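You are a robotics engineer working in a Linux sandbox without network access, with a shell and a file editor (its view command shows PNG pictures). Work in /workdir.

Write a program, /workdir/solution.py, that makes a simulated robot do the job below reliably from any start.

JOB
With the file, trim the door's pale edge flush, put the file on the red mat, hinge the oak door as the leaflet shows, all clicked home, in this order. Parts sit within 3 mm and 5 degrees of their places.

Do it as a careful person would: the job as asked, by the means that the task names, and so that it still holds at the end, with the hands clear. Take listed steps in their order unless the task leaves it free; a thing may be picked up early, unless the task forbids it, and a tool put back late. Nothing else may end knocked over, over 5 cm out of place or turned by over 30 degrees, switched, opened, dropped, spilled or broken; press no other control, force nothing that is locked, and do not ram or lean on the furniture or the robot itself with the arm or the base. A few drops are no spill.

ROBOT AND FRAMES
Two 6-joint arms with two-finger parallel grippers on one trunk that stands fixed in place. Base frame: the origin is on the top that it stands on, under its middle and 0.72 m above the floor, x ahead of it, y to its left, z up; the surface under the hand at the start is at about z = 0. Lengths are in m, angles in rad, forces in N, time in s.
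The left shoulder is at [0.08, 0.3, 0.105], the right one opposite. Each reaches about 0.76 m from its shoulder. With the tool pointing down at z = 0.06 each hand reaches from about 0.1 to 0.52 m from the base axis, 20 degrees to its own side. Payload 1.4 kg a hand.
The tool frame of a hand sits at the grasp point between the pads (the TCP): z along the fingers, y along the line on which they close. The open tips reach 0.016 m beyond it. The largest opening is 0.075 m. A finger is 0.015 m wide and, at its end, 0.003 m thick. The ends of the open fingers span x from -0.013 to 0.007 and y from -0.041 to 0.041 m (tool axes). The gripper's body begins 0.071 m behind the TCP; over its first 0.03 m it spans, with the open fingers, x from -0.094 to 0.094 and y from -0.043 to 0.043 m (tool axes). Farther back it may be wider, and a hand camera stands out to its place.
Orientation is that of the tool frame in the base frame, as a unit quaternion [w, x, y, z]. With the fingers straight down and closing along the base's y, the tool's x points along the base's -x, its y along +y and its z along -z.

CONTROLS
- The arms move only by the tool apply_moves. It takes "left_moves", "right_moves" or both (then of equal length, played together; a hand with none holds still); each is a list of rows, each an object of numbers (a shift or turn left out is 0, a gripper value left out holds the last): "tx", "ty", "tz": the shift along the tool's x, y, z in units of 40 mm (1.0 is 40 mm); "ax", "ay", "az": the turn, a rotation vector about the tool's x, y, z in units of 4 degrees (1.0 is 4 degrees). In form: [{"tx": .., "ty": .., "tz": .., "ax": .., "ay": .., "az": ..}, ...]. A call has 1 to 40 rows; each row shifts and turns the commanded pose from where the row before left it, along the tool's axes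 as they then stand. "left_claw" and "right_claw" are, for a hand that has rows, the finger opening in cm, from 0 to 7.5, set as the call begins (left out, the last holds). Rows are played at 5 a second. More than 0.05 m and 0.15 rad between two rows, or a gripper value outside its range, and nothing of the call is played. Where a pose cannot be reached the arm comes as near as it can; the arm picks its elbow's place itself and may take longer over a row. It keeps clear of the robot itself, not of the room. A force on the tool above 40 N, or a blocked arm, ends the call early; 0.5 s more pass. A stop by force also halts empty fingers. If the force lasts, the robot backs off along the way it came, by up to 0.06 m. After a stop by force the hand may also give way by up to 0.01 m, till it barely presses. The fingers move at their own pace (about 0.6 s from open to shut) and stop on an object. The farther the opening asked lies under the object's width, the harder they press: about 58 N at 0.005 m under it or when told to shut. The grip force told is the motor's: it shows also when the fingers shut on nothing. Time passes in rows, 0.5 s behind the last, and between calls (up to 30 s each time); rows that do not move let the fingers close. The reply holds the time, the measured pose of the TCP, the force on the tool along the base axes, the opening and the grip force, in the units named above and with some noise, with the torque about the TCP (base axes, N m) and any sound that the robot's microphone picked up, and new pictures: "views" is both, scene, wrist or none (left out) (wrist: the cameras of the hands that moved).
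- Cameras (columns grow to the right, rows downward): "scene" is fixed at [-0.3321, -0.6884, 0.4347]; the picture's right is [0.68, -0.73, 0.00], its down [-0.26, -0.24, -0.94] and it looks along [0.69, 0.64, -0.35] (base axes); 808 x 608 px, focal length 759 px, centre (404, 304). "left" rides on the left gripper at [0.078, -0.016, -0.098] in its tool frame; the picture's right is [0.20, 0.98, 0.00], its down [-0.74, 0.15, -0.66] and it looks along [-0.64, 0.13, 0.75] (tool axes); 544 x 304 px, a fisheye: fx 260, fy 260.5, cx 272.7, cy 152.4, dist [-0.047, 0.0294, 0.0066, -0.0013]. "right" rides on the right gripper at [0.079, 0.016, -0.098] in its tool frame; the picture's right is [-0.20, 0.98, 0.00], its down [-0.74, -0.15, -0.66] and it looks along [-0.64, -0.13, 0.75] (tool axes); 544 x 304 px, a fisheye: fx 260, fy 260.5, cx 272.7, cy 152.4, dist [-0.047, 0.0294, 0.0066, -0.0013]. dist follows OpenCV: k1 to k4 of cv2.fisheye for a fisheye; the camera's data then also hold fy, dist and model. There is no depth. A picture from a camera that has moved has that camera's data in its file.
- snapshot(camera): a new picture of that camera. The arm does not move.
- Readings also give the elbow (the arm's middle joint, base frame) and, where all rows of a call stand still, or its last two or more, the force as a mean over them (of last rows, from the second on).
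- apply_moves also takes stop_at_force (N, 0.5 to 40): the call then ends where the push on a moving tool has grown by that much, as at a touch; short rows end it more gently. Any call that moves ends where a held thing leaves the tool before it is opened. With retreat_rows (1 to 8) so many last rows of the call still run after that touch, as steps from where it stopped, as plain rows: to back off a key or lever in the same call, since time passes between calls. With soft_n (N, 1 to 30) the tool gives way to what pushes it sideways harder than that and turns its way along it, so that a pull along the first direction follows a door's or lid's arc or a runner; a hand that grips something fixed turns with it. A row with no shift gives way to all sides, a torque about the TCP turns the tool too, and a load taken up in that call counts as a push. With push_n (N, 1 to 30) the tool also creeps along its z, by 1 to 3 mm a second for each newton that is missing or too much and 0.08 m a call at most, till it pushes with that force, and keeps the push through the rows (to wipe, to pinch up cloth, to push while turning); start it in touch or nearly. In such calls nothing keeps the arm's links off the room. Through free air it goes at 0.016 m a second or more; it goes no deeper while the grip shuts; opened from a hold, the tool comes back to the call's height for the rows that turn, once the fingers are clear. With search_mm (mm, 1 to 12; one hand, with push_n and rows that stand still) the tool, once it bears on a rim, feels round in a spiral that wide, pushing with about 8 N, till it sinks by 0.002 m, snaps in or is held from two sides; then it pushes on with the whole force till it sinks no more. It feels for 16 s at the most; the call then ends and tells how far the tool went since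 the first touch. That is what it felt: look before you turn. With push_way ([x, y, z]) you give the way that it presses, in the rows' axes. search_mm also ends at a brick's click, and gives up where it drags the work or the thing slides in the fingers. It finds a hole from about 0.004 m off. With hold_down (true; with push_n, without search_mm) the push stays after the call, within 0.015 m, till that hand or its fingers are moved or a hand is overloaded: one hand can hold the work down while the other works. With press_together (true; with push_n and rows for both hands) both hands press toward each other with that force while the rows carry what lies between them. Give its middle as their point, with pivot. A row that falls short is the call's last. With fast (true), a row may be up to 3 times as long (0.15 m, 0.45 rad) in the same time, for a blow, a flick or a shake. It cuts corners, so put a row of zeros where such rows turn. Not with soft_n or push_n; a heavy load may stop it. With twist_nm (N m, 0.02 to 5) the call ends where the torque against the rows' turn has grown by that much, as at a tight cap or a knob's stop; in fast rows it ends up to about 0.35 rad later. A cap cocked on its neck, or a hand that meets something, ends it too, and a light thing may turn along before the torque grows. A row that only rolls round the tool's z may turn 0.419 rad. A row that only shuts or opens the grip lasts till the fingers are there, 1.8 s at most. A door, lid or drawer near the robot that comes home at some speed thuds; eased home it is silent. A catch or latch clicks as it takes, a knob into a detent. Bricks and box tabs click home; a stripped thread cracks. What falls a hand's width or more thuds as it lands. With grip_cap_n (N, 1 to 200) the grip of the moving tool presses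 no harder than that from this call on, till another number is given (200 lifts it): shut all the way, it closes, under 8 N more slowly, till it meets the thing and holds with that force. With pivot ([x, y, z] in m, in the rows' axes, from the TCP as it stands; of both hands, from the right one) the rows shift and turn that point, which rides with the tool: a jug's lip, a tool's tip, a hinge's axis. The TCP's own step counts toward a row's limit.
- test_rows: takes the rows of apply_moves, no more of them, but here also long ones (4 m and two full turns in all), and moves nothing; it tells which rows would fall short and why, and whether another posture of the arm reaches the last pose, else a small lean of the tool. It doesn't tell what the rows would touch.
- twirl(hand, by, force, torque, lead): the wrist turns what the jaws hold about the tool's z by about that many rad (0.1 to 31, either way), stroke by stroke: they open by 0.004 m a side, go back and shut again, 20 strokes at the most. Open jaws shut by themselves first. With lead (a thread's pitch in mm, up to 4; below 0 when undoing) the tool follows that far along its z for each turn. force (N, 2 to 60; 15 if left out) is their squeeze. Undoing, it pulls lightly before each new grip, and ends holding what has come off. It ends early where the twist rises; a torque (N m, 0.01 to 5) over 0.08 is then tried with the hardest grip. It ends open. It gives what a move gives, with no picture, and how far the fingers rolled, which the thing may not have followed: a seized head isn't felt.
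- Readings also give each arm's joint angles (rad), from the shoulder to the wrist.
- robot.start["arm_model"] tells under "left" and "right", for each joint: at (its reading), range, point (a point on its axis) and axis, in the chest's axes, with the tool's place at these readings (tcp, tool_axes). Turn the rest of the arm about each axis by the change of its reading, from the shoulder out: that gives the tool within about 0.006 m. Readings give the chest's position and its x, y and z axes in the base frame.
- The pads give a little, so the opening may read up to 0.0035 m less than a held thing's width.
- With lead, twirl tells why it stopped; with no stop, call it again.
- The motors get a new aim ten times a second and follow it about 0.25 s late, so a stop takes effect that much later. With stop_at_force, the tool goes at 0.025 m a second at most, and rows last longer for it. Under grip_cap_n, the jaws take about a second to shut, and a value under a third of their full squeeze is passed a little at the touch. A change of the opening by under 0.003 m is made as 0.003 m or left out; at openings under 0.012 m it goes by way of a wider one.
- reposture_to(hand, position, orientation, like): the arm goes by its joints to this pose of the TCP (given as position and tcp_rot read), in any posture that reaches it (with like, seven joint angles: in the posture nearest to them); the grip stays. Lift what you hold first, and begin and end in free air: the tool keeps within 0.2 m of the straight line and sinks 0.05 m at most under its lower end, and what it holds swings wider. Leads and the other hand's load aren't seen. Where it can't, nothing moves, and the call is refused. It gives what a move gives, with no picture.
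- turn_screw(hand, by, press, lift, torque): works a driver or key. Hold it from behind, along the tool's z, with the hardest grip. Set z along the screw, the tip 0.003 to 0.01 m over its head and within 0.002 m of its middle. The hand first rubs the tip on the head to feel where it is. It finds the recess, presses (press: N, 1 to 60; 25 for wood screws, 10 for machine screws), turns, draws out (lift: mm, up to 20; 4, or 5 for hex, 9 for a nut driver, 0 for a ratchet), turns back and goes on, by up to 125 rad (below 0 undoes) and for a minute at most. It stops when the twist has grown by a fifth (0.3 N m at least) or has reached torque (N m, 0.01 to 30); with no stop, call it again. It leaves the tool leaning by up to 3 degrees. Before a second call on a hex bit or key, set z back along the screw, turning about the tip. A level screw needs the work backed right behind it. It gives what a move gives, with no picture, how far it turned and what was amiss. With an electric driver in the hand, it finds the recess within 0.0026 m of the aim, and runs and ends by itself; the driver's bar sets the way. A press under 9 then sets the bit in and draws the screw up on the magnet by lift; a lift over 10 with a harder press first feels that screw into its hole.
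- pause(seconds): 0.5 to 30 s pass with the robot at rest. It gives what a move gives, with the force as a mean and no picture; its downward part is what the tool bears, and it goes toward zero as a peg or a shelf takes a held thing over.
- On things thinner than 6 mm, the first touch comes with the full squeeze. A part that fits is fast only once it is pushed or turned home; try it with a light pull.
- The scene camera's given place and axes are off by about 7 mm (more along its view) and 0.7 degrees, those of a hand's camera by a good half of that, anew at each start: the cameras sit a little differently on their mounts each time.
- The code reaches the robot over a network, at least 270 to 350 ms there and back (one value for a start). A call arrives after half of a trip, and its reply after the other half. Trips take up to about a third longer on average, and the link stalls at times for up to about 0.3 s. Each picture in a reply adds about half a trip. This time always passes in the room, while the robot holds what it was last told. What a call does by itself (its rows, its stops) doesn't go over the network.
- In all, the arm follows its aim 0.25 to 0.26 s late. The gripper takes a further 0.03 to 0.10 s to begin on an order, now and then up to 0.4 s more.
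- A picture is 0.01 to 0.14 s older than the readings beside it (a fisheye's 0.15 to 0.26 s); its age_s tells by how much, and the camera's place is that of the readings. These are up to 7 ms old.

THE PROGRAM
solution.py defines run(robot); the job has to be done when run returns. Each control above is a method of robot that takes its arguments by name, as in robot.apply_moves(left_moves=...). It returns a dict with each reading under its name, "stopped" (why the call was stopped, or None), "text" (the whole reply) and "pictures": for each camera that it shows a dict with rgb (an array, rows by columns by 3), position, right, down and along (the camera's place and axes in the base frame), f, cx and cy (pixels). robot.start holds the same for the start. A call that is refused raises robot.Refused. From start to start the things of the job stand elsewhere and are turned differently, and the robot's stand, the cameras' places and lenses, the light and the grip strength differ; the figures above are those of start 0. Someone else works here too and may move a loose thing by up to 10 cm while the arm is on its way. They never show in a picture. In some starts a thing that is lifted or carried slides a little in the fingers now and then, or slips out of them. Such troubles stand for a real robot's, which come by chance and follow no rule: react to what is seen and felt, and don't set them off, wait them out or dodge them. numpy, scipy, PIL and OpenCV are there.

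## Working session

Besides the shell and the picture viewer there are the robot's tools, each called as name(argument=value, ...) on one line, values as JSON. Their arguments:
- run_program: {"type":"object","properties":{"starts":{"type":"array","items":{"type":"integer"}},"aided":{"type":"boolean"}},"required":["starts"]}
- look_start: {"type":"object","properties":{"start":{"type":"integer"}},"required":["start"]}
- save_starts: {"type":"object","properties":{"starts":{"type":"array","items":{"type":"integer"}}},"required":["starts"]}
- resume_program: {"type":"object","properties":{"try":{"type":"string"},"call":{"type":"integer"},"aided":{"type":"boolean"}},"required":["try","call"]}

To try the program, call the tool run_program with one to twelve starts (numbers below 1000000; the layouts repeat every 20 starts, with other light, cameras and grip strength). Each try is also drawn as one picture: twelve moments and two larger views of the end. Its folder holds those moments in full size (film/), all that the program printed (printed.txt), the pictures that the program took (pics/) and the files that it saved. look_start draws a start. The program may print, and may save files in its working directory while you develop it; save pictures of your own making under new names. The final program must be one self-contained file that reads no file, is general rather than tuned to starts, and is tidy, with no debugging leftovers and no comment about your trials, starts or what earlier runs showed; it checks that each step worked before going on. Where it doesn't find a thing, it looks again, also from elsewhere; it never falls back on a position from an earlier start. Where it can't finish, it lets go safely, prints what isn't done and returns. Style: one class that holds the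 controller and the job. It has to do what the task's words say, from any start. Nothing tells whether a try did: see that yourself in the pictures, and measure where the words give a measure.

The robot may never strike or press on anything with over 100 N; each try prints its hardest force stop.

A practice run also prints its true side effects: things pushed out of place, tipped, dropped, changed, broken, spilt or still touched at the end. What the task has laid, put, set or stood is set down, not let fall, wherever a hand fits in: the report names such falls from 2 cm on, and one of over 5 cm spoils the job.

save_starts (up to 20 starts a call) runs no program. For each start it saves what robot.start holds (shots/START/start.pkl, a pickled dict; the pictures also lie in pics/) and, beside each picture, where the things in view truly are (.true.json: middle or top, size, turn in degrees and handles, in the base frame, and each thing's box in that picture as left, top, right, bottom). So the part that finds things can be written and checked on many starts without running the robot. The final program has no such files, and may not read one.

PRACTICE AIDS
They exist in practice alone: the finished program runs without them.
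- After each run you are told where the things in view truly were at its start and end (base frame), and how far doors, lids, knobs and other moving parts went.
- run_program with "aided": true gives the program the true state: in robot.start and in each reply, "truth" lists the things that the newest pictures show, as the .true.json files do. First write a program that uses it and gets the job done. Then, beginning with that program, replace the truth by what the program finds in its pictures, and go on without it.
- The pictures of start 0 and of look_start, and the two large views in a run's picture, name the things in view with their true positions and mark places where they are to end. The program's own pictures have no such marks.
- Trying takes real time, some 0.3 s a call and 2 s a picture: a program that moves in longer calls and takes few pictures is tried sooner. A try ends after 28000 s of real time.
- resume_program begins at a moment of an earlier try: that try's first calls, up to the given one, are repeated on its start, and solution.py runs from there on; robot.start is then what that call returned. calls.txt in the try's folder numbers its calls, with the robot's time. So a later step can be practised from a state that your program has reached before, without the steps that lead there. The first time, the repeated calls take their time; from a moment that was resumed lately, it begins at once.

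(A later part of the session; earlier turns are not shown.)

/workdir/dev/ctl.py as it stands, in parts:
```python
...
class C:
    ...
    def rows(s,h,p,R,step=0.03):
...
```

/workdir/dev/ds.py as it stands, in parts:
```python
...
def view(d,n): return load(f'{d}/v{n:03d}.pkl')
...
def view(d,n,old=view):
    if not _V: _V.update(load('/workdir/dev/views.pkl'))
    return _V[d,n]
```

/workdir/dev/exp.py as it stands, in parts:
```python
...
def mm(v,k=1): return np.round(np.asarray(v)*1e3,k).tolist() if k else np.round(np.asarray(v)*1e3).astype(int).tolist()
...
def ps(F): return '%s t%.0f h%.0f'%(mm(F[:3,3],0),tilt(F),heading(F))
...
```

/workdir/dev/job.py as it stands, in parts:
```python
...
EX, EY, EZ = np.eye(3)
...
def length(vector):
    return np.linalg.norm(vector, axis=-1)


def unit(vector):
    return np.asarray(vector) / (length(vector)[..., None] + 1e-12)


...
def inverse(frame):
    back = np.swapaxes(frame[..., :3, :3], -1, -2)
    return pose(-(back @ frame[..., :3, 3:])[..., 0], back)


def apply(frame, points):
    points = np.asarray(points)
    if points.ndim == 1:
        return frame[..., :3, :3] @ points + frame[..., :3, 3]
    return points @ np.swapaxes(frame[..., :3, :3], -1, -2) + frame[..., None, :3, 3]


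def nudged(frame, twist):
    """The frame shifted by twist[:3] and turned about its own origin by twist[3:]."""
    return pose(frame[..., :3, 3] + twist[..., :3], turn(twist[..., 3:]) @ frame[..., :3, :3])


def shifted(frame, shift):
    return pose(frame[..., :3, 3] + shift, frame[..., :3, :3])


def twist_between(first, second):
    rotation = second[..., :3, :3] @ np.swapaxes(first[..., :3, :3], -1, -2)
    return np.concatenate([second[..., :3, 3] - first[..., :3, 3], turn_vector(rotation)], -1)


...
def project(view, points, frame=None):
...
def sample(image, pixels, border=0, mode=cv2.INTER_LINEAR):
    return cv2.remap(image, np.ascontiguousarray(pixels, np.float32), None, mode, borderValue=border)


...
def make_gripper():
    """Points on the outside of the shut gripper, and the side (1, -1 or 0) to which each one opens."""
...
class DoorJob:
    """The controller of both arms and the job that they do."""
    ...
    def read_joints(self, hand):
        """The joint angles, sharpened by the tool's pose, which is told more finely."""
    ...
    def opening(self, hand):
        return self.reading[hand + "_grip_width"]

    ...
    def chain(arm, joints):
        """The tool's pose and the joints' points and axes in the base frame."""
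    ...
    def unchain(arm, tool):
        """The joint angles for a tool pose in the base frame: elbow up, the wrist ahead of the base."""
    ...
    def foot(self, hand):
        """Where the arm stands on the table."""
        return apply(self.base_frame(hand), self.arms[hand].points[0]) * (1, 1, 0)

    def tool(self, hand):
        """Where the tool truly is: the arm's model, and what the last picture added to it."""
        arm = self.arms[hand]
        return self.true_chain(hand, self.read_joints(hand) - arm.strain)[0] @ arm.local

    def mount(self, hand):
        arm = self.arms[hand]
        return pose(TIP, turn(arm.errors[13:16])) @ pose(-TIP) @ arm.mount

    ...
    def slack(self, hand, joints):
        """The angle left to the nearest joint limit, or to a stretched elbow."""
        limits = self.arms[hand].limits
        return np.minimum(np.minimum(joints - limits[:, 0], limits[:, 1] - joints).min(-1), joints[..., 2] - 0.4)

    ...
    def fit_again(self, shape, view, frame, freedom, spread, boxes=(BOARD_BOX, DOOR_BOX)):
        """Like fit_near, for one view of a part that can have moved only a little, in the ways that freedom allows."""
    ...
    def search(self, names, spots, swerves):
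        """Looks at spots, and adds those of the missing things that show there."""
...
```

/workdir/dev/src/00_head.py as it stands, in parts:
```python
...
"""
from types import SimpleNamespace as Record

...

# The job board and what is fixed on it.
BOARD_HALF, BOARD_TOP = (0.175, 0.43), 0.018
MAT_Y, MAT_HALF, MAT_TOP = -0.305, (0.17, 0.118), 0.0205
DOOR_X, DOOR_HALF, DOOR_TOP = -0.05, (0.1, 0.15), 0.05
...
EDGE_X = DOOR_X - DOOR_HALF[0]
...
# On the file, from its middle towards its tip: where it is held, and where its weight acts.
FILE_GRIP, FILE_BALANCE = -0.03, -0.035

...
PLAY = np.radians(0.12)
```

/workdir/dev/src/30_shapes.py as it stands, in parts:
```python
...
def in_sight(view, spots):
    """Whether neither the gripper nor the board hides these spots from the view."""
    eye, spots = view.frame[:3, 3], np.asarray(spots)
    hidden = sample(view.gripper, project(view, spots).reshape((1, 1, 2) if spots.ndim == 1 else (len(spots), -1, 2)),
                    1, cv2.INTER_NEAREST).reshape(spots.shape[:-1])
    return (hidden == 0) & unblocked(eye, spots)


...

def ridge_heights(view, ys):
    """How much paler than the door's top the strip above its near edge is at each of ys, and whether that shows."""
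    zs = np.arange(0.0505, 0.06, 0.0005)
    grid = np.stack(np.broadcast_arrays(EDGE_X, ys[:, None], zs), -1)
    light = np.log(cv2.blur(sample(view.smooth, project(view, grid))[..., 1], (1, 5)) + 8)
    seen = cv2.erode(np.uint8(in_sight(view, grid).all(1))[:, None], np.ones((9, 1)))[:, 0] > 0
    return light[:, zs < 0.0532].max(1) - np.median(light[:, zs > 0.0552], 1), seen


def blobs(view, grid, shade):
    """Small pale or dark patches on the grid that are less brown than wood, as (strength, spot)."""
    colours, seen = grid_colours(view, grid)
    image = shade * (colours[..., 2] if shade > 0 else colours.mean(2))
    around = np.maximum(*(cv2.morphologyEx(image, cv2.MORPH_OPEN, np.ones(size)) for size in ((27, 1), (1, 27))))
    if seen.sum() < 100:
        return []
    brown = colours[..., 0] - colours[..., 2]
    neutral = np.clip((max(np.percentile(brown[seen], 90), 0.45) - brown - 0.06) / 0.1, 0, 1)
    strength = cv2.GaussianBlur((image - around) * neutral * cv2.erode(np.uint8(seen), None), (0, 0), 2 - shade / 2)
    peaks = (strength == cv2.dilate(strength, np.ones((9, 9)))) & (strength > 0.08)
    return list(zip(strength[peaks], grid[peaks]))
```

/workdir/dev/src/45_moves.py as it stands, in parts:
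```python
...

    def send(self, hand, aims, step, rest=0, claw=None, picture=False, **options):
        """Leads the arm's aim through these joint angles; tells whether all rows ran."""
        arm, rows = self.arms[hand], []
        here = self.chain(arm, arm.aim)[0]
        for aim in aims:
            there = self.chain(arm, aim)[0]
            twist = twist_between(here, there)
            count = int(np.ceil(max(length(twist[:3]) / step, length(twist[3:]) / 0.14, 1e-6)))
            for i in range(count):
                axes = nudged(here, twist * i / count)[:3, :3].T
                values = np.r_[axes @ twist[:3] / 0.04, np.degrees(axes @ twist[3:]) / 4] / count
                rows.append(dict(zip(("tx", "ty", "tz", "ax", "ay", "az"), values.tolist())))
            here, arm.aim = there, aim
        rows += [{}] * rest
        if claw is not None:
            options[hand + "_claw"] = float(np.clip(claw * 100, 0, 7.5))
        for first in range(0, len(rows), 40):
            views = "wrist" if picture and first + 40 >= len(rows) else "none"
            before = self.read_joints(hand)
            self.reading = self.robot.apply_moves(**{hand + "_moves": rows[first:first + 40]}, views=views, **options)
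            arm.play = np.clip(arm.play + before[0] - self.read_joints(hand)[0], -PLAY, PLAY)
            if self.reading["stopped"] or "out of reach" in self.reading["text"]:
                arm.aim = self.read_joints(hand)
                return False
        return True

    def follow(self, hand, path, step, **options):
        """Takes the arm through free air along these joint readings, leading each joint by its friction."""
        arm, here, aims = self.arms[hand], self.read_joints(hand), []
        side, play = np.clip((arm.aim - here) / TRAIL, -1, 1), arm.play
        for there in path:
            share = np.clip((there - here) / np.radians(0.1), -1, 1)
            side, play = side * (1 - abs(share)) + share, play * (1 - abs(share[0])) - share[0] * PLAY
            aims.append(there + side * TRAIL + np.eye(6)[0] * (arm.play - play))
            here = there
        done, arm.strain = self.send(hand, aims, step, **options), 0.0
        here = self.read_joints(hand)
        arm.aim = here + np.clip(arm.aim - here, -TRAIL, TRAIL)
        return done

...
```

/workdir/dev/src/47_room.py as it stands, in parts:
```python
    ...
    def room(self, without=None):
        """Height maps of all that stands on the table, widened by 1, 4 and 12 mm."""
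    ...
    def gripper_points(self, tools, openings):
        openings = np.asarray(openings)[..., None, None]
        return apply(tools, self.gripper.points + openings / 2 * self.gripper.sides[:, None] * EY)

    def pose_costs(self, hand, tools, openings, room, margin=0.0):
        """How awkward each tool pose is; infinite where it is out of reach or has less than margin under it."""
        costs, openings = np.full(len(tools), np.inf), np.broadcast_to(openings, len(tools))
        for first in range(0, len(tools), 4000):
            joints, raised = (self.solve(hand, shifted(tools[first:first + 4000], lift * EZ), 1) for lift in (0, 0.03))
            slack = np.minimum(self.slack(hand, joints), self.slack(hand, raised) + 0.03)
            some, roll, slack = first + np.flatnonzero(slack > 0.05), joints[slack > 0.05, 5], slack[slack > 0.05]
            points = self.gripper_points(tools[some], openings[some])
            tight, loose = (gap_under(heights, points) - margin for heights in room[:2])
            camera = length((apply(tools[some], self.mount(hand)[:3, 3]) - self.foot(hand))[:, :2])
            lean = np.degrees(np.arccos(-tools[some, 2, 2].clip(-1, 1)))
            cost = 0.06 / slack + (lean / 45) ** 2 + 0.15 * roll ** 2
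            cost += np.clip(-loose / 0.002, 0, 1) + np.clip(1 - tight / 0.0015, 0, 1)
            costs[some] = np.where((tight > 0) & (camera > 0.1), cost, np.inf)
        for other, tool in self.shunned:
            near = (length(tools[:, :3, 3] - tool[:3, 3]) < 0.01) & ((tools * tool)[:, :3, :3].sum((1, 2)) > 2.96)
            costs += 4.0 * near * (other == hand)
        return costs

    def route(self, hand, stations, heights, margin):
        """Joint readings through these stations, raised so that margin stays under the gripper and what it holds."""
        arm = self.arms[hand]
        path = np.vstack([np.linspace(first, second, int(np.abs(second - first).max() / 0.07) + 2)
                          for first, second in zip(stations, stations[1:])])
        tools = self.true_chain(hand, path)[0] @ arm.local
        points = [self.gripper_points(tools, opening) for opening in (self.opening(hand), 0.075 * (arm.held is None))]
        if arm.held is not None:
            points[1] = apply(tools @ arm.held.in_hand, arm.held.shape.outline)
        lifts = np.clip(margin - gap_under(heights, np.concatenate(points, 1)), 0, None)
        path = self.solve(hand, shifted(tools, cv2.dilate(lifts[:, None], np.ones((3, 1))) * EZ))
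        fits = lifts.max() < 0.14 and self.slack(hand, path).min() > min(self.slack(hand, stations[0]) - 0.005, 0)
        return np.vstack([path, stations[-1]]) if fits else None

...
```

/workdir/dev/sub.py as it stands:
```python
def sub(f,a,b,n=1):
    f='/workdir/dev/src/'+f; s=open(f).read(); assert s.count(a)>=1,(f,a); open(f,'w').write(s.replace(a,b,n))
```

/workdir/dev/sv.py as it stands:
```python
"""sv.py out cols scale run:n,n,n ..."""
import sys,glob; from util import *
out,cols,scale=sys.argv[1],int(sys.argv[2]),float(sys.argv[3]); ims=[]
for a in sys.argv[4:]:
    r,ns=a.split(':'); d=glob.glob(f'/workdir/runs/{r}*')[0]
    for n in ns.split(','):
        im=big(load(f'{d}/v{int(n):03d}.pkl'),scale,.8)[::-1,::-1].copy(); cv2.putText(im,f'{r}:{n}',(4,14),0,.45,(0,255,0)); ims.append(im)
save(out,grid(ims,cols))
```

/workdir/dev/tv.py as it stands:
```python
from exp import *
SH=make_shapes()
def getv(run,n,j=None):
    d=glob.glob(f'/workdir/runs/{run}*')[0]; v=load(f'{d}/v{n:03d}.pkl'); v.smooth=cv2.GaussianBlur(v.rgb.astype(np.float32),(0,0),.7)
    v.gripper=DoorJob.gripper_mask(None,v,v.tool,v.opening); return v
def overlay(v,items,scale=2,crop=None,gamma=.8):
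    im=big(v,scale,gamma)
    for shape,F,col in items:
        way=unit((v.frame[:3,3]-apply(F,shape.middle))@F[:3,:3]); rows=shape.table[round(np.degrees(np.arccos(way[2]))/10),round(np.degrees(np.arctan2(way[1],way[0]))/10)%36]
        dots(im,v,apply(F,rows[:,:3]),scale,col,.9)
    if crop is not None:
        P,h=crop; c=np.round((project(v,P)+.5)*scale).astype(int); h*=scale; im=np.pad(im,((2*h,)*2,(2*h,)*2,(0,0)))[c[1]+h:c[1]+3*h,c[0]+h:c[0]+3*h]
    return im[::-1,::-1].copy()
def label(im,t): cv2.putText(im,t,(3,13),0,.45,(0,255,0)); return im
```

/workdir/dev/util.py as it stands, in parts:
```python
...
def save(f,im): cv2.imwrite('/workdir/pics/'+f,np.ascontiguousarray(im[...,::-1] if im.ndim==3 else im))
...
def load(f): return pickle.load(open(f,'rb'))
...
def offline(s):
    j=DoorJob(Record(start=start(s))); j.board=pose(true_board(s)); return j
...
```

```bash
cd /workdir/dev; cat > t27.py <<'E'
from util import *
import re
G=make_gripper(); rows=[]
for s in (26,46):
    out,arms=load(f'/workdir/runs/026_start{s}/probes.pkl')
    for h,own,b,rel,p,z,T0,way,r,text in out:
        arm=arms[h]; m=re.search(r'short: row ([\d, ]+)\(row \d+: ([^;]*)',text)
        bad=[int(x) for x in m.group(1).split(',')] if m else []
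        for k in range(1,39):
            T=shifted(T0,way*.006*(k-1)); q=DoorJob.unchain(arm,T); sl=min((q-arm.limits[:,0]).min(),(arm.limits[:,1]-q).min())
            ok=k not in bad
            if not ok and all(i in bad for i in range(1,k)): continue
            _,pts,_=DoorJob.chain(arm,q)
            rows.append((ok,own,h,k,T,q,sl,m.group(2) if m and bad[0]==k else '',pts,arm))
            if not ok: break
pickle.dump(rows,open('probe_rows.pkl','wb'))
for ok,own,h,k,T,q,sl,why,pts,arm in rows:
    if not ok and sl>.04:
        f=arm.points[0]*(1,1,0) if own else np.zeros(3)
        c=apply(T,arm.mount[:3,3])-f; P=apply(T,G.points+.0375*G.sides[:,None]*EY)[:-27]-f; r=length(P[:,:2]); i=r.argmin()
        print('own ' if own else 'pole',h[0],k,'cam r%.3f z%.3f'%(length(c[:2]),c[2]),'grip r%.3f z%.3f i%d'%(r[i],P[i,2],i),'tcp r%.3f'%length((T[:3,3]-f)[:2]),q,why[-22:])
E
python t27.py | sort -k1,1 -k5,5 | cut -c1-150 | awk 'NR%2==0' | head -70
```

```text
own  l 38 cam r0.037 z0.192 grip r0.058 z0.161 i162 tcp r0.088 [ 0.54 -0.56  2.36  1.37  1.58 -0.42]  meet the robot's body
own  l 38 cam r0.041 z0.185 grip r0.061 z0.060 i11 tcp r0.088 [ 0.3  -0.38  2.39  1.32  1.64 -0.36]  meet the robot's body
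own  l 31 cam r0.044 z0.162 grip r0.081 z0.302 i175 tcp r0.130 [ 1.25 -0.65  2.39  1.14  1.61  0.13]  meet the robot's body
own  r 34 cam r0.052 z0.179 grip r0.109 z0.054 i8 tcp r0.112 [ 0.34 -0.27  2.33  1.25  1.57 -0.02]  meet the robot's body
own  r 33 cam r0.054 z0.167 grip r0.074 z0.175 i167 tcp r0.118 [ 1.15 -0.55  2.4   1.2   1.52 -0.52]  meet the robot's body
own  l 26 cam r0.060 z0.165 grip r0.115 z0.303 i173 tcp r0.160 [ 0.85 -0.48  2.32  1.08  1.54 -0.15]  meet the robot's body
own  r 38 cam r0.062 z0.141 grip r0.071 z0.009 i9 tcp r0.088 [-0.07 -0.14  2.49  1.1   1.51  0.18]  meet the robot's body
own  l 21 cam r0.065 z0.043 grip r0.045 z0.190 i173 tcp r0.190 [-0.29 -0.96  2.87  0.47  1.46 -0.12]  meet the robot's body
own  r 36 cam r0.067 z0.116 grip r0.081 z-0.009 i11 tcp r0.100 [-0.25 -0.23  2.57  0.96  1.53  0.27]  meet the robot's body
own  l 36 cam r0.068 z0.149 grip r0.062 z0.016 i11 tcp r0.100 [ 0.8  -0.09  2.46  1.13  1.74 -0.42]  meet the robot's body
own  r 32 cam r0.069 z0.156 grip r0.103 z0.028 i10 tcp r0.124 [ 0.83 -0.13  2.35  1.14  1.63 -0.26]  meet the robot's body
own  l 29 cam r0.072 z0.112 grip r0.123 z0.117 i167 tcp r0.142 [ 1.   -0.29  2.5   0.89  1.58  0.15]  meet the robot's body
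own  r 29 cam r0.072 z0.091 grip r0.091 z0.228 i173 tcp r0.142 [ 1.18 -0.5   2.63  0.8   1.64  0.31]  meet the robot's body
own  l 25 cam r0.075 z0.125 grip r0.110 z0.264 i173 tcp r0.166 [ 0.85 -0.43  2.45  0.92  1.48 -0.42]  meet the robot's body
own  l 34 cam r0.077 z0.125 grip r0.076 z-0.006 i11 tcp r0.112 [ 0.13 -0.04  2.49  1.    1.73 -0.45]  meet the robot's body
own  l 31 cam r0.078 z0.091 grip r0.046 z0.136 i163 tcp r0.130 [ 0.64 -0.83  2.59  1.2   0.88 -1.28]  meet the robot's body
own  r 25 cam r0.078 z0.085 grip r0.080 z0.229 i173 tcp r0.166 [ 1.29 -0.6   2.65  0.71  1.69  0.29]  meet the robot's body
own  r 21 cam r0.079 z0.062 grip r0.059 z0.210 i175 tcp r0.190 [-0.43 -0.71  2.73  0.57  1.22 -0.51]  meet the robot's body
own  l 31 cam r0.080 z0.147 grip r0.117 z0.017 i9 tcp r0.130 [-0.18 -0.01  2.32  1.12  1.61 -0.13]  meet the robot's body
own  l 31 cam r0.081 z0.164 grip r0.089 z0.108 i119 tcp r0.130 [ 1.27 -0.39  2.38  1.17  1.59 -0.61]  meet the robot's body
own  r 35 cam r0.081 z0.167 grip r0.062 z0.077 i106 tcp r0.106 [ 1.07 -0.17  2.45  1.2   1.79 -0.55]  meet the robot's body
own  r 32 cam r0.082 z0.126 grip r0.095 z-0.006 i10 tcp r0.124 [-0.04  0.05  2.4   1.02  1.69 -0.33]  meet the robot's body
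own  l 24 cam r0.083 z0.101 grip r0.122 z0.241 i175 tcp r0.172 [-0.04 -0.4   2.53  0.78  1.61  0.16]  meet the robot's body
own  r 18 cam r0.084 z0.064 grip r0.073 z0.211 i175 tcp r0.208 [ 0.08 -0.76  2.75  0.45  1.5  -0.08]  meet the robot's body
own  l 31 cam r0.085 z0.087 grip r0.051 z0.128 i163 tcp r0.130 [ 0.32 -0.79  2.61  1.13  0.97 -1.23]  meet the robot's body
own  l 34 cam r0.087 z0.164 grip r0.074 z0.029 i11 tcp r0.112 [ 1.13  0.06  2.34  1.22  1.77 -0.37]  meet the robot's body
own  r 38 cam r0.087 z0.196 grip r0.053 z0.061 i11 tcp r0.088 [ 0.77 -0.16  2.35  1.37  1.42  0.34]  meet the robot's body
own  r 37 cam r0.088 z0.192 grip r0.085 z0.057 i8 tcp r0.094 [ 0.66  0.13  2.23  1.41  1.59 -0.02] 
own  r 34 cam r0.089 z0.157 grip r0.048 z0.182 i167 tcp r0.112 [ 0.63 -0.74  2.4   1.32  1.24 -1.1 ]  meet the robot's body
own  r 17 cam r0.090 z0.099 grip r0.079 z0.246 i175 tcp r0.214 [-0.31 -0.69  2.59  0.6   1.41 -0.2 ]  meet the robot's body
own  l 18 cam r0.091 z0.114 grip r0.065 z0.262 i173 tcp r0.208 [ 0.8  -0.73  2.52  0.71  1.24 -0.41]  meet the robot's body
own  r 32 cam r0.091 z0.158 grip r0.077 z0.090 i118 tcp r0.124 [ 1.22 -0.29  2.43  1.14  1.68 -0.67]  meet the robot's body
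own  l 36 cam r0.094 z0.115 grip r0.059 z0.085 i166 tcp r0.100 [-0.3  -0.48  2.63  1.01  1.56  0.6 ]  meet the robot's body
own  r 34 cam r0.097 z0.118 grip r0.028 z0.160 i163 tcp r0.112 [ 1.65 -0.89  2.5   1.37  2.24  1.33]  meet the robot's body
own  r 36 cam r0.102 z0.179 grip r0.040 z0.196 i163 tcp r0.100 [ 0.01 -0.74  2.36  1.36  1.76  0.87]  meet the robot's body
own  r 33 cam r0.104 z0.166 grip r0.058 z0.098 i118 tcp r0.118 [ 0.63 -0.4   2.47  1.19  1.7  -0.85]  meet the robot's body
own  r 36 cam r0.105 z0.192 grip r0.043 z0.205 i163 tcp r0.100 [ 0.25 -0.69  2.32  1.39  1.7   0.84]  meet the robot's body
own  r 32 cam r0.109 z0.154 grip r0.062 z0.102 i118 tcp r0.124 [ 1.05 -0.53  2.46  1.17  1.53 -0.99]  meet the robot's body
own  l 34 cam r0.112 z0.138 grip r0.046 z0.164 i167 tcp r0.112 [ 0.14 -0.77  2.48  1.24  1.89  1.03]  meet the robot's body
own  l 36 cam r0.115 z0.222 grip r0.049 z0.127 i106 tcp r0.100 [-0.45 -0.14  2.34  1.48  1.24  0.5 ]  meet the robot's body
own  l 14 cam r0.117 z0.048 grip r0.126 z0.196 i175 tcp r0.232 [ 0.9  -0.38  2.67  0.31  1.6   0.05]  meet the robot's body
own  l 30 cam r0.120 z0.130 grip r0.072 z0.085 i119 tcp r0.136 [ 1.13 -0.49  2.51  1.07  1.47 -1.07]  meet the robot's body
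own  l 28 cam r0.122 z0.139 grip r0.084 z0.105 i119 tcp r0.148 [ 1.31 -0.52  2.42  1.12  1.35 -1.09]  meet the robot's body
own  l 30 cam r0.124 z0.059 grip r0.063 z0.069 i119 tcp r0.136 [-0.68 -0.5   2.59  1.21  0.84 -1.81]  meet the robot's body
own  r 32 cam r0.124 z0.049 grip r0.053 z0.044 i118 tcp r0.124 [-0.48 -0.55  2.69  1.07  0.97 -1.69]  meet the robot's body
own  l 28 cam r0.126 z0.163 grip r0.089 z0.102 i119 tcp r0.148 [ 1.55 -0.31  2.38  1.14  1.66 -0.9 ]  meet the robot's body
own  l 34 cam r0.128 z0.178 grip r0.047 z0.142 i119 tcp r0.112 [-0.2  -0.65  2.33  1.42  1.34 -1.41]  meet the robot's body
own  l 34 cam r0.129 z0.189 grip r0.052 z0.103 i118 tcp r0.112 [-0.35 -0.12  2.45  1.3   1.19  0.61]  meet the robot's body
own  l 34 cam r0.130 z0.181 grip r0.052 z0.121 i118 tcp r0.112 [ 0.36 -0.51  2.4   1.3   1.51  0.88]  meet the robot's body
own  r 34 cam r0.133 z0.200 grip r0.050 z0.126 i119 tcp r0.112 [-0.83 -0.4   2.4   1.35  1.35  0.81]  meet the robot's body
own  r 31 cam r0.138 z0.119 grip r0.063 z0.088 i118 tcp r0.130 [-0.09 -0.58  2.51  1.17  1.26 -1.45]  meet the robot's body
own  r 28 cam r0.140 z0.068 grip r0.074 z0.110 i163 tcp r0.148 [ 1.73 -0.63  2.63  1.02  2.22  1.36] 
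own  r 35 cam r0.140 z0.205 grip r0.041 z0.152 i119 tcp r0.106 [ 0.65 -0.62  2.31  1.44  1.6   1.11]  meet the robot's body
own  l 25 cam r0.144 z0.079 grip r0.100 z0.046 i119 tcp r0.166 [ 1.24 -0.36  2.58  0.82  1.33 -1.18]  meet the robot's body
own  l 32 cam r0.148 z0.151 grip r0.059 z0.105 i115 tcp r0.124 [ 1.01 -0.6   2.48  1.24  1.5  -1.44]  meet the robot's body
own  r 33 cam r0.154 z0.148 grip r0.052 z0.116 i114 tcp r0.118 [ 0.38 -0.62  2.45  1.33  1.35 -1.68]  meet the robot's body
own  l 34 cam r0.159 z0.197 grip r0.047 z0.147 i114 tcp r0.112 [ 0.84 -0.64  2.34  1.43  1.6   1.36]  meet the robot's body
own  r 32 cam r0.162 z0.080 grip r0.060 z0.081 i114 tcp r0.124 [-0.32 -0.45  2.55  1.24  1.1  -1.98]  meet the robot's body
own  l 2 cam r0.316 z0.145 grip r0.235 z0.138 i118 tcp r0.304 [1.47 0.09 1.82 1.19 2.13 1.5 ]  meet the robot's body
pole r 32 cam r0.008 z0.202 grip r0.055 z0.338 i175 tcp r0.095 [1.44 0.16 1.64 1.22 1.75 1.01]  meet the robot's body
pole l 38 cam r0.014 z0.178 grip r0.056 z0.138 i164 tcp r0.058 [1.33 0.14 1.94 1.09 1.4  1.39]  meet the robot's body
pole r 30 cam r0.029 z0.147 grip r0.032 z0.293 i173 tcp r0.106 [1.53 0.14 1.79 1.23 2.02 1.61]  meet the robot's body
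pole r 38 cam r0.032 z0.143 grip r0.041 z0.147 i167 tcp r0.069 [1.54 0.39 1.65 1.05 1.59 0.41]  meet the robot's body
pole l 22 cam r0.038 z0.111 grip r0.044 z0.260 i173 tcp r0.158 [1.46 0.06 1.97 1.17 2.21 1.66]  meet the robot's body
pole r 36 cam r0.049 z0.150 grip r0.042 z0.015 i10 tcp r0.077 [1.22 0.47 1.83 1.2  1.23 0.74] 
pole r 22 cam r0.056 z0.071 grip r0.070 z0.217 i175 tcp r0.167 [ 1.32 -0.02  2.28  0.81  2.01  1.41]  meet the robot's body
pole r 38 cam r0.059 z0.127 grip r0.045 z0.091 i162 tcp r0.066 [1.4  0.29 1.92 0.93 1.49 1.55]  meet the robot's body
pole l 35 cam r0.067 z0.066 grip r0.012 z0.151 i174 tcp r0.081 [1.62 0.33 1.88 1.   2.01 1.74]  meet the robot's body
pole r 36 cam r0.074 z0.154 grip r0.030 z0.162 i167 tcp r0.082 [1.45 0.01 2.05 1.02 1.65 0.93]  meet the robot's body
pole l 31 cam r0.079 z0.113 grip r0.145 z0.121 i165 tcp r0.166 [ 1.17 -0.38  2.54  1.02  1.64  2.  ]  meet the robot's body
```

```bash
cd /workdir/dev; cat > t28.py <<'E'
from util import *
from scipy.optimize import differential_evolution as de
rows=[r for r in load('probe_rows.pkl') if r[1] and r[6]>.04 and r[3]>5]
ok=np.array([r[0] for r in rows]); T=np.array([r[4] for r in rows]); base=np.array([r[9].points[0]*(1,1,0) for r in rows]); pts=np.array([r[8] for r in rows])
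cam=np.array([apply(r[4],r[9].mount[:3,3]) for r in rows])
G=make_gripper(); P=apply(T,G.points+.0375*G.sides[:,None]*EY)
def seg(p,a,b):
    t=np.clip(((p-a)*(b-a)).sum(-1)/((b-a)**2).sum(-1),0,1); return length(p-a-t[...,None]*(b-a))
print(len(ok),(~ok).sum(), rows[0][9].points)
for top in (.05,.07,.1,.12):
    d1=seg(cam,base,base+top*EZ); d2=seg(P[:,:-27],base[:,None],base[:,None]+top*EZ).min(1)
    best=[]
    for a in np.arange(.08,.17,.005):
        for b in np.arange(.04,.13,.005):
            ref=(d1<a)|(d2<b); best.append(((~ok&~ref).sum()*30+(ok&ref).sum(),(~ok&~ref).sum(),(ok&ref).sum(),round(a,3),round(b,3)))
    print(top,sorted(best)[:2])
# the camera stalk / extra spheres
def f(x):
    c=apply(T,x[:3]); d=seg(c,base,base+x[3]*EZ)-x[4]
    for s in (1,-1): d=np.minimum(d,seg(apply(T,x[5:8]*(1,s,1)),base,base+x[3]*EZ)-x[8])
    d=np.minimum(d,seg(T[:,:3,3],base,base+x[3]*EZ)-x[9])
    return d
def loss(x):
    d=f(x); return (np.clip(d[~ok],0,None)*300).sum()*3+(np.clip(-d[ok],0,None)*30).sum()
r=de(loss,[(0,.12),(-.01,.01),(-.15,-.03),(.03,.14),(.05,.15),(-.08,.04),(0,.09),(-.12,0),(.04,.15),(.03,.12)],seed=0,maxiter=150)
d=f(r.x); print(np.round(r.x,3).tolist(),r.fun,np.sort(d[~ok])[[0,5,20,60,-20,-5,-1]]*1e3,(d[ok]<0).sum())
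E
OMP_NUM_THREADS=1 python t28.py
```

```text
3927 118 [[ 0.06 -0.3   0.06]
 [ 0.08 -0.3   0.1 ]
 [ 0.08 -0.3   0.37]
 [ 0.02 -0.3   0.61]
 [-0.02 -0.3   0.69]
 [ 0.02 -0.26  0.69]]
0.05 [(np.int64(739), np.int64(8), np.int64(499), np.float64(0.13), np.float64(0.09)), (np.int64(758), np.int64(11), np.int64(428), np.float64(0.13), np.float64(0.085))]
0.07 [(np.int64(723), np.int64(11), np.int64(393), np.float64(0.115), np.float64(0.08)), (np.int64(725), np.int64(7), np.int64(515), np.float64(0.125), np.float64(0.08))]
0.1 [(np.int64(680), np.int64(12), np.int64(320), np.float64(0.095), np.float64(0.075)), (np.int64(692), np.int64(10), np.int64(392), np.float64(0.095), np.float64(0.08))]
0.12 [(np.int64(740), np.int64(11), np.int64(410), np.float64(0.095), np.float64(0.075)), (np.int64(745), np.int64(9), np.int64(475), np.float64(0.095), np.float64(0.08))]
[0.082, 0.005, -0.1, 0.082, 0.107, 0.021, 0.079, -0.028, 0.067, 0.106] 305.3904308307867 [-45.72 -39.42 -27.46 -15.11  -1.35   3.94 131.39] 433
```

```bash
cd /workdir/dev
ls ../runs/012_start46 | head -80 | tr '\n' ' '; cat band.py; python sv.py a.png 3 1 023_start26:50,51,52,3,7,34
```

```text
calls.txt ck_cal.pkl ck_held.pkl film film.png pics printed.txt solution.py v001.pkl v002.pkl v003.pkl v004.pkl v005.pkl v006.pkl v007.pkl v008.pkl v009.pkl v010.pkl v011.pkl v012.pkl v013.pkl v014.pkl v015.pkl v016.pkl v017.pkl v018.pkl v019.pkl v020.pkl import sys,glob; from util import *
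def strip(v,res=.0002,zres=.0001):
    ys=np.arange(.16,-.16,-res); zs=np.arange(.057,.044,-zres)
    P=np.stack(np.broadcast_arrays(-.15,ys[None,:],zs[:,None]),-1)
    im=(255*(sample(v.rgb,project(v,P),0,cv2.INTER_CUBIC)/255.)**.8).astype(np.uint8)
    for y in np.arange(-.15,.151,.05): c=int((.16-y)/res); im[:6,c]=(0,255,0); cv2.putText(im,f'{y:.2f}',(c-12,16),0,.35,(0,255,0))
    im[int(.007/zres),::40]=(0,255,0)
    return im
if __name__=='__main__':
    ims=[]
    for a in sys.argv[2:]:
        r,ns=a.split(':'); d=glob.glob(f'/workdir/runs/{r}*')[0]
        for n in ns.split(','):
            im=strip(load(f'{d}/v{int(n):03d}.pkl')); cv2.putText(im,f'{r}:{n}',(4,120),0,.45,(0,255,0)); ims.append(im)
    save(sys.argv[1],grid(ims,1))
```

View /workdir/pics/a.png

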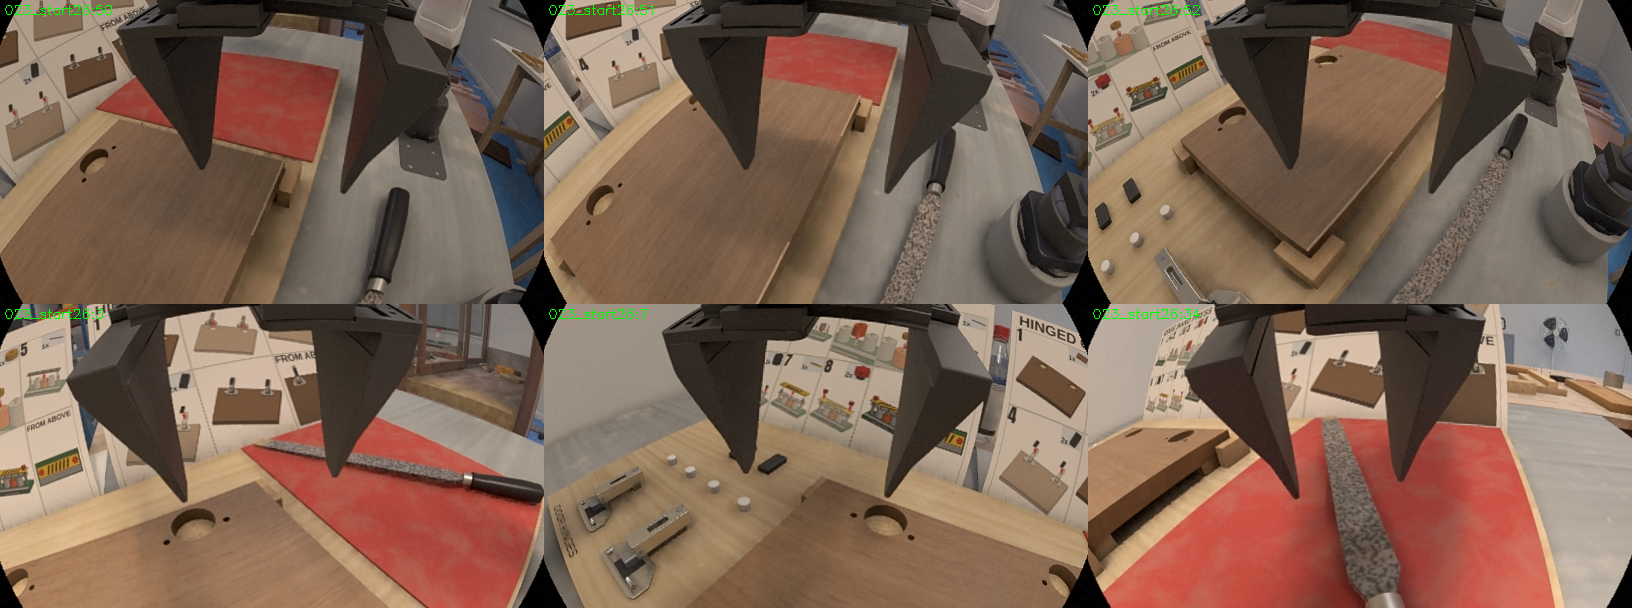

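```bash
cd /workdir/dev; python - <<'E'
from util import *
import glob
for d in ['012_start46','012_start26','023_start26']:
    for f in sorted(glob.glob(f'/workdir/runs/{d}/v*.pkl')):
        v=load(f); e=v.frame[:3,3]
        if e[0]<-.2 and abs(e[1])<.2 and e[2]<.3: print(d,f[-7:-4],np.round(e,2),end=' | ')
E
python band.py b.png 012_start46:9,10,11,18,19,20 023_start26:45,50,51,52
```

```text
012_start46 010 [-0.24  0.03  0.13] | 012_start46 011 [-0.24  0.04  0.1 ] | 012_start46 012 [-0.24  0.05  0.1 ] | 012_start46 013 [-0.24  0.05  0.1 ] | 012_start46 014 [-0.24  0.05  0.1 ] | 012_start46 015 [-0.24  0.05  0.1 ] | 012_start46 016 [-0.24  0.05  0.1 ] | 012_start46 017 [-0.24  0.05  0.1 ] | 012_start46 018 [-0.24  0.05  0.1 ] | 012_start46 019 [-0.25 -0.13  0.14] | 012_start46 020 [-0.29  0.2   0.12] | 012_start26 010 [-0.24  0.03  0.13] | 012_start26 011 [-0.24  0.04  0.1 ] | 012_start26 012 [-0.24  0.04  0.1 ] | 012_start26 013 [-0.24  0.04  0.1 ] | 012_start26 014 [-0.24  0.04  0.1 ] | 012_start26 015 [-0.24  0.04  0.1 ] | 012_start26 016 [-0.24  0.04  0.1 ] | 012_start26 017 [-0.24  0.04  0.1 ] | 012_start26 018 [-0.24  0.04  0.1 ] | 012_start26 019 [-0.25 -0.13  0.14] | 012_start26 020 [-0.29  0.2   0.12] | 023_start26 009 [-0.28  0.08  0.22] | 023_start26 010 [-0.34  0.14  0.22] | 023_start26 039 [-0.25 -0.19  0.12] | 023_start26 040 [-0.25 -0.2   0.12] | 023_start26 041 [-0.26 -0.19  0.12] | 023_start26 042 [-0.25 -0.14  0.12] | 023_start26 043 [-0.25 -0.14  0.12] | 023_start26 044 [-0.25 -0.14  0.12] | 023_start26 045 [-0.32 -0.11  0.21] | 023_start26 046 [-0.25 -0.15  0.24] | 023_start26 048 [-0.25  0.01  0.21] | 023_start26 049 [-0.25  0.01  0.21] | 023_start26 052 [-0.21  0.19  0.21] | 
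```

View /workdir/pics/b.png

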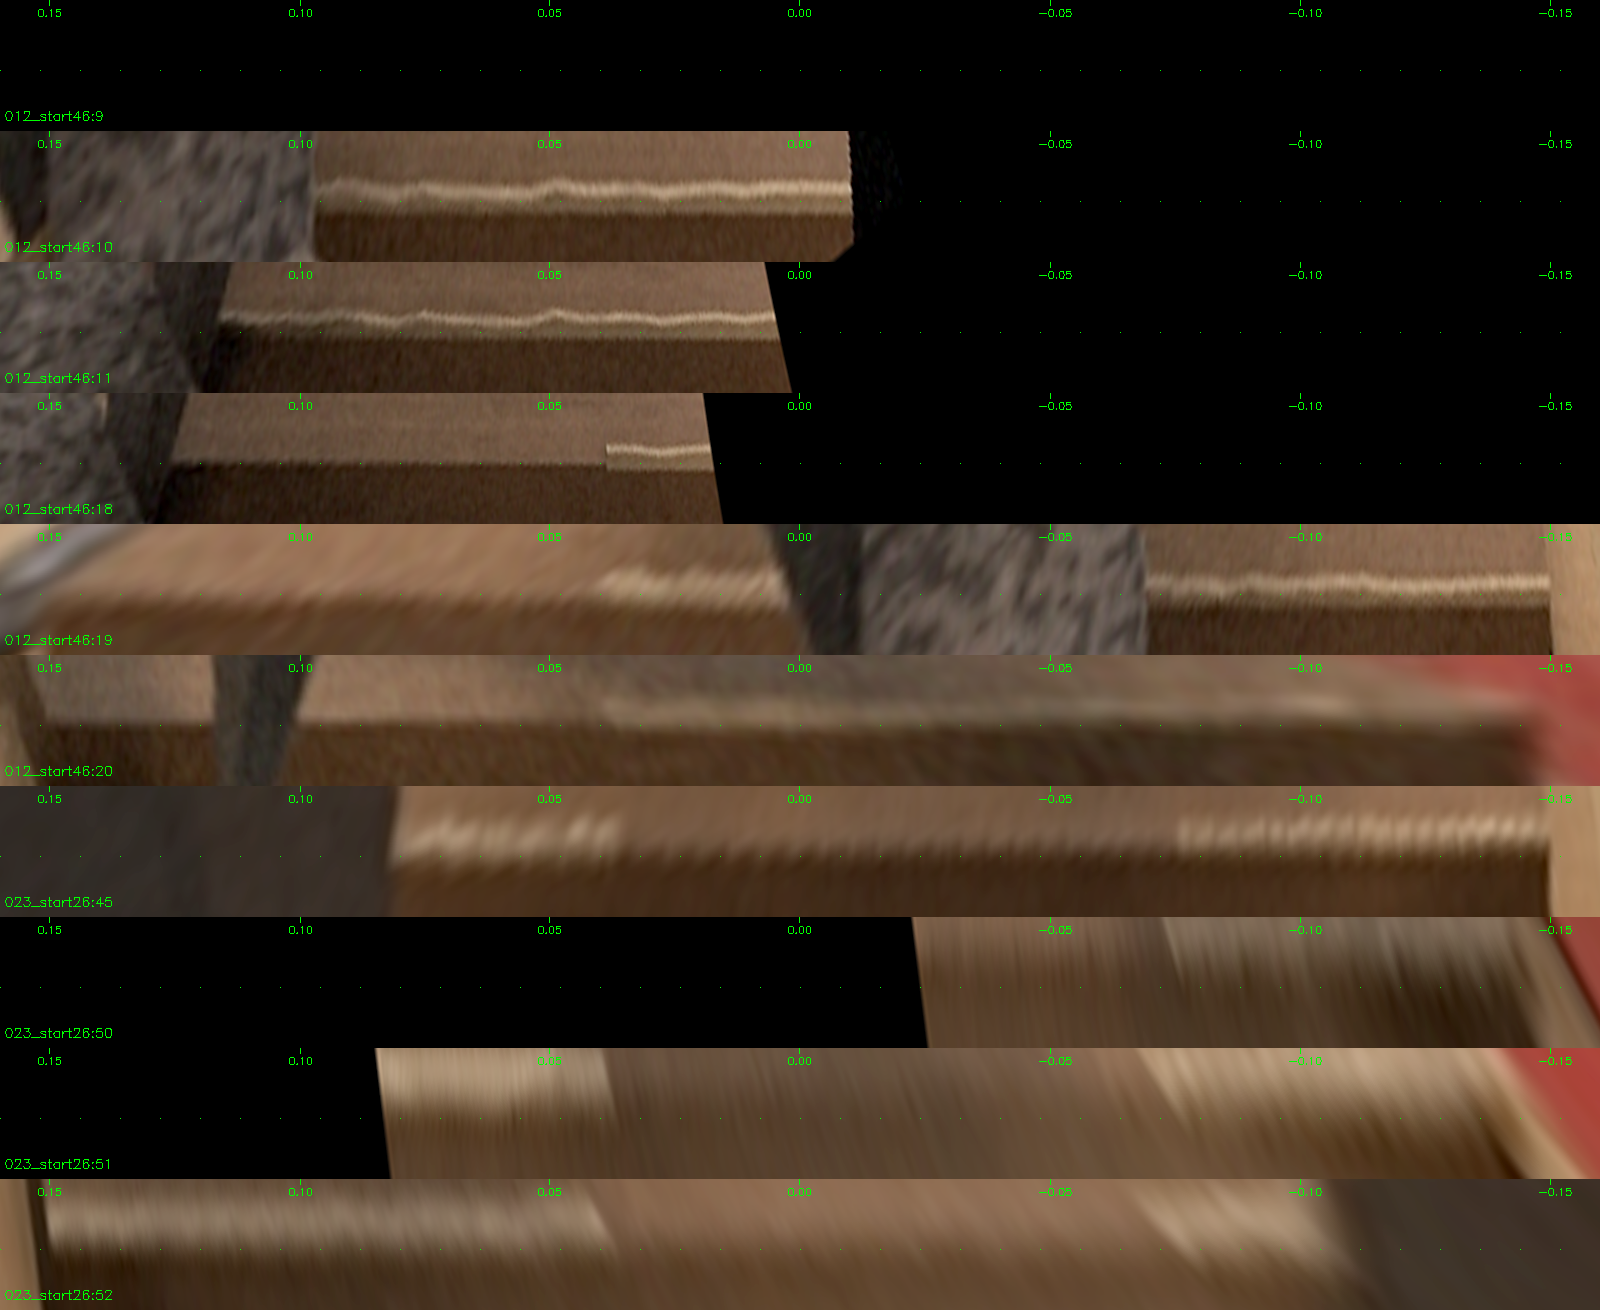

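```bash
cd /workdir/dev; cat > e1.py <<'E'
from sub import sub
import re
# ridge detector
s=open('src/30_shapes.py').read()
a=s.index('def ridge_heights'); b=s.index('def blobs')
s=s[:a]+'''def ridge_heights(view, ys):
    """How much a pale line stands out along the door's near edge at each of ys, and whether the view can tell."""
    edge, steps = np.stack(np.broadcast_arrays(EDGE_X, ys, DOOR_TOP), 1), np.arange(-0.0035, 0.0061, 0.0005)
    sight = unit(edge - view.frame[:3, 3])
    grid = edge[:, None] + steps[:, None] * unit(np.cross(sight, EY))[:, None]
    light = np.log(cv2.blur(sample(view.smooth, project(view, grid))[..., 1], (1, 5)) + 8)
    before, behind = np.minimum.accumulate(light, 1), np.minimum.accumulate(light[:, ::-1], 1)[:, ::-1]
    free = in_sight(view, grid - 0.01 * sight[:, None]).all(1) & (sight[:, 0] > 0.27)
    return (light - np.maximum(before, behind))[:, 4:-5].max(1), cv2.erode(np.uint8(free), np.ones((9, 1)))[:, 0] > 0


'''+s[b:]
open('src/30_shapes.py','w').write(s)
sub('00_head.py','from types import','import re\nfrom types import')
sub('00_head.py','= -0.03, -0.035','= -0.045, -0.035')
# send
s=open('src/45_moves.py').read()
a=s.index('    def send'); b=s.index('    def follow')
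s=s[:a]+'''    def send(self, hand, aims, step, rest=0, claw=None, picture=False, **options):
        """Leads the arm's aim through these joint angles; tells whether all rows ran."""
        arm = self.arms[hand]
        poses = [self.chain(arm, arm.aim)[0]]
        for arm.aim in aims:
            twist = twist_between(poses[-1], self.chain(arm, arm.aim)[0])
            count = int(np.ceil(max(length(twist[:3]) / step, length(twist[3:]) / 0.14, 1e-6)))
            poses += list(nudged(poses[-1], np.outer(np.arange(1, count + 1) / count, twist)))
        poses = np.array(poses + poses[-1:] * rest)
        twists = twist_between(np.eye(4), inverse(poses[:-1]) @ poses[1:])
        rows = [dict(zip(("tx", "ty", "tz", "ax", "ay", "az"), row)) for row in (twists / ROW_UNITS).round(5).tolist()]
        if claw is not None:
            options[hand + "_claw"] = float(np.clip(claw * 100, 0, 7.5))
        for first in range(0, len(rows), 40):
            views = "wrist" if picture and first + 40 >= len(rows) else "none"
            before = self.read_joints(hand)
            self.reading = self.robot.apply_moves(**{hand + "_moves": rows[first:first + 40]}, views=views, **options)
            arm.play = np.clip(arm.play + before[0] - self.read_joints(hand)[0], -PLAY, PLAY)
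            short = re.search(r"\\(row (\\d+):.*?short by ([\\d.]+) m and ([\\d.]+) rad", self.reading["text"])
            if self.reading["stopped"]:
                arm.aim = self.read_joints(hand)
                return False
            if short:
                row = first + int(short[1]) - 1
                sizes = length(twists[row].reshape(2, 3))
                missed = min(np.max(np.array(short.groups()[1:], float) / (sizes + 1e-4)), 1)
                arm.aim = self.unchain(arm, poses[row] @ nudged(np.eye(4), twists[row] * (1 - missed)))
                return False
        return True

'''+s[b:]
open('src/45_moves.py','w').write(s)
sub('00_head.py','''
# The job board and''','''ROW_UNITS = np.repeat([0.04, np.radians(4)], 3)

# The job board and''')
# crowding
sub('47_room.py','''    def pose_costs(''','''    def elbow_room(self, hand, joints, openings):
        """How far the hand and its camera stay from the limit that the robot keeps round the arm's own base."""
        arm = self.arms[hand]
        tools = shifted(self.chain(arm, joints)[0], -arm.points[0] * (1, 1, 0))
        gripper, camera = self.gripper_points(tools, openings)[:, :-27], apply(tools, arm.mount[:3, 3])
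        gripper, camera = (length(points - points[..., 2:].clip(0, 0.085) * EZ) for points in (gripper, camera))
        return np.minimum(gripper.min(1) - 0.083, camera - 0.12)

    def pose_costs(''')
sub('47_room.py','''            some, roll, slack = first + np.flatnonzero(slack > 0.05), joints[slack > 0.05, 5], slack[slack > 0.05]
''','''            some, joints, slack = first + np.flatnonzero(slack > 0.05), joints[slack > 0.05], slack[slack > 0.05]
''')
sub('47_room.py','''            camera = length((apply(tools[some], self.mount(hand)[:3, 3]) - self.foot(hand))[:, :2])
''','''            free = self.elbow_room(hand, joints, openings[some])
''')
sub('47_room.py','''0.15 * roll ** 2
''','''0.15 * joints[:, 5] ** 2 + 2 * np.clip(1 - free / 0.025, 0, 1)
''')
sub('47_room.py','(camera > 0.1)','(free > 0)')
sub('47_room.py','''        fits = lifts.max() < 0.14 and self.slack(hand, path).min() > min(self.slack(hand, stations[0]) - 0.005, 0)
''','''        ways = np.vstack([stations[0], path])
        fits = lifts.max() < 0.14 and all(room.min() > min(room[0] - 0.005, 0) for room in
                                          (self.slack(hand, ways), self.elbow_room(hand, ways, self.opening(hand)) + 0.005))
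''')
E
python e1.py; sh build.sh; cat > t29.py <<'E'
from tv import *
ys=np.arange(-0.144, 0.145, 0.002)
def show(run,n):
    v=getv(run,n); r,seen=ridge_heights(v,ys); d=length(np.stack(np.broadcast_arrays(EDGE_X,ys,DOOR_TOP),1)-v.frame[:3,3]); seen&=d<.3
    if seen.sum()>20: print(run[-7:],n,'d%.2f'%d[seen].min(),' '.join('%2d'%(x*100) if s else ' .' for x,s in zip(r[::4],seen[::4])))
for run,ns in (('012_start46',(19,20)),('012_start26',(19,20)),('023_start26',(9,10,45,46,47,48,49,52))):
    for n in ns:
        try: show(run,n)
        except Exception as e: print(run,n,e)
for s in (100,105,110,113,116,119):
    for n in range(1,13): 
        try: show(f'022_start{s}',n)
        except Exception as e: pass
E
python t29.py
```

```text
start46 19 d0.13 31 30 31 32 35 32 29 29 32 24 13 10 10  2  7 25  .  .  .  .  .  .  .  .  1  0  0  0  1  0  0  0  0  1  0  3  .
start46 20 d0.16  .  .  .  .  .  .  .  .  .  .  .  4  8  5  5 14 20 20 27 27 28 28 28 19 11 13  6  5  .  .  .  .  .  .  0  2  3
start26 19 d0.13 32 29 31 32 33 30 31 30 35 33 32 21 14  9 10  3  1  .  .  .  .  .  .  .  .  0  0  0  0  0  0  0  0 10 13  .  .
start26 20 d0.16  .  .  .  .  .  .  .  .  .  .  .  5  5  4  5  8  7 13 19 24 25 28 27  8  9 14 13 12  9  7  .  .  .  .  . 12 11
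start26 9 d0.21  .  . 12 13 16 18 20 20 26 24 22 24  .  .  .  .  . 20 25 25 29 31 28 28 28 31 32 33 29 33 34 33 34 35  .  .  .
start26 10 d0.25  .  .  .  .  .  .  .  .  .  .  .  .  .  .  .  . 17  .  .  .  .  .  .  .  .  .  .  . 20 17 20 20 14 11 18 16 11
start26 45 d0.24 18 18 16 16 18 20 20 21 20  6  5  4  3  1  0  0  1  2  2  2  1  1  1 18 23 24 24 25  .  .  .  .  .  .  .  .  .
start26 46 d0.21 24 25 26 26 28 28 27 30 31  5  6  6  6  3  1  1  0  2  2  1  1  1  0 25 30 27  .  .  .  .  .  .  .  .  .  .  .
start26 48 d0.19 18 21 19 20 21 24 23 23 28 14  3  6  5  .  .  .  .  .  .  .  .  .  .  .  .  .  .  .  .  .  .  .  .  .  .  .  .
start26 49 d0.19 18 23 19 20 21 22 23 23 28 14  3  5  .  .  .  .  .  .  .  .  .  .  .  .  .  .  .  .  .  .  .  .  .  .  .  .  .
start26 52 d0.17  .  .  .  .  .  .  .  .  .  .  .  .  .  .  .  .  .  .  .  .  .  .  0 24 29 34 37 34 30 31 31 33 34 34 32 32 32
tart113 9 d0.23  .  .  .  .  .  .  .  .  .  .  .  .  .  .  .  .  .  .  .  .  .  .  .  .  .  .  . 21 23 25 25 25 23 25 25 24 21
tart116 9 d0.23  .  .  .  .  .  .  .  .  .  .  .  .  .  .  .  . 19 22 21 24 26 24 29 27 23 21 20 20 19 20 20 26 25 26 21 20 24
```

```bash
cd /workdir/dev; cat > t30.py <<'E'
from tv import *
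j=offline(6); f=j.shapes['file']; ims=[]
for n in (34,37,38,39,42):
    v=getv('023_start26',n); t=[t for t in v.truth if t['name']=='file'][0]
    if v.held: F=v.tool@v.held[1]; G,sh=j.fit_again(f,Record(**dict(vars(v),frame=v.mount)),v.held[1],IN_FINGERS,.002,()); G=v.tool@G
    else: F=[p[1] for p in v.parts if p[0]=='file'][0]; G,sh=j.fit_again(f,v,F,np.array([1,1,0,0,0,1]),.003)
    print(n,ps(F),ps(G),'%.2f'%sh,mm(np.array(t['centre'])-v.origin),t['tilt'],t['yaw'])
    ims.append(overlay(v,[(f,F,(255,0,0)),(f,G,(0,255,0))],1))
save('a.png',grid(ims,3))
E
python t30.py
```

```text
34 [8, -300, 29] t2 h30 [9, -300, 29] t2 h29 0.06 [0.0, -305.0, 28.0] 1 30.0
37 [8, -303, 29] t2 h28 [7, -302, 29] t2 h29 0.03 [0.0, -305.0, 28.0] 1 30.0
38 [-150, -126, 68] t3 h50 [-152, -128, 70] t6 h50 0.02 [-153.0, -130.0, 66.0] 1 51.0
39 [-150, -95, 54] t3 h50 [-150, -95, 54] t3 h50 -0.07 [-153.0, -98.0, 56.0] 8 52.0
42 [-156, -33, 67] t3 h50 [-156, -33, 67] t3 h50 -0.10 [-159.0, -38.0, 69.0] 19 50.0
```

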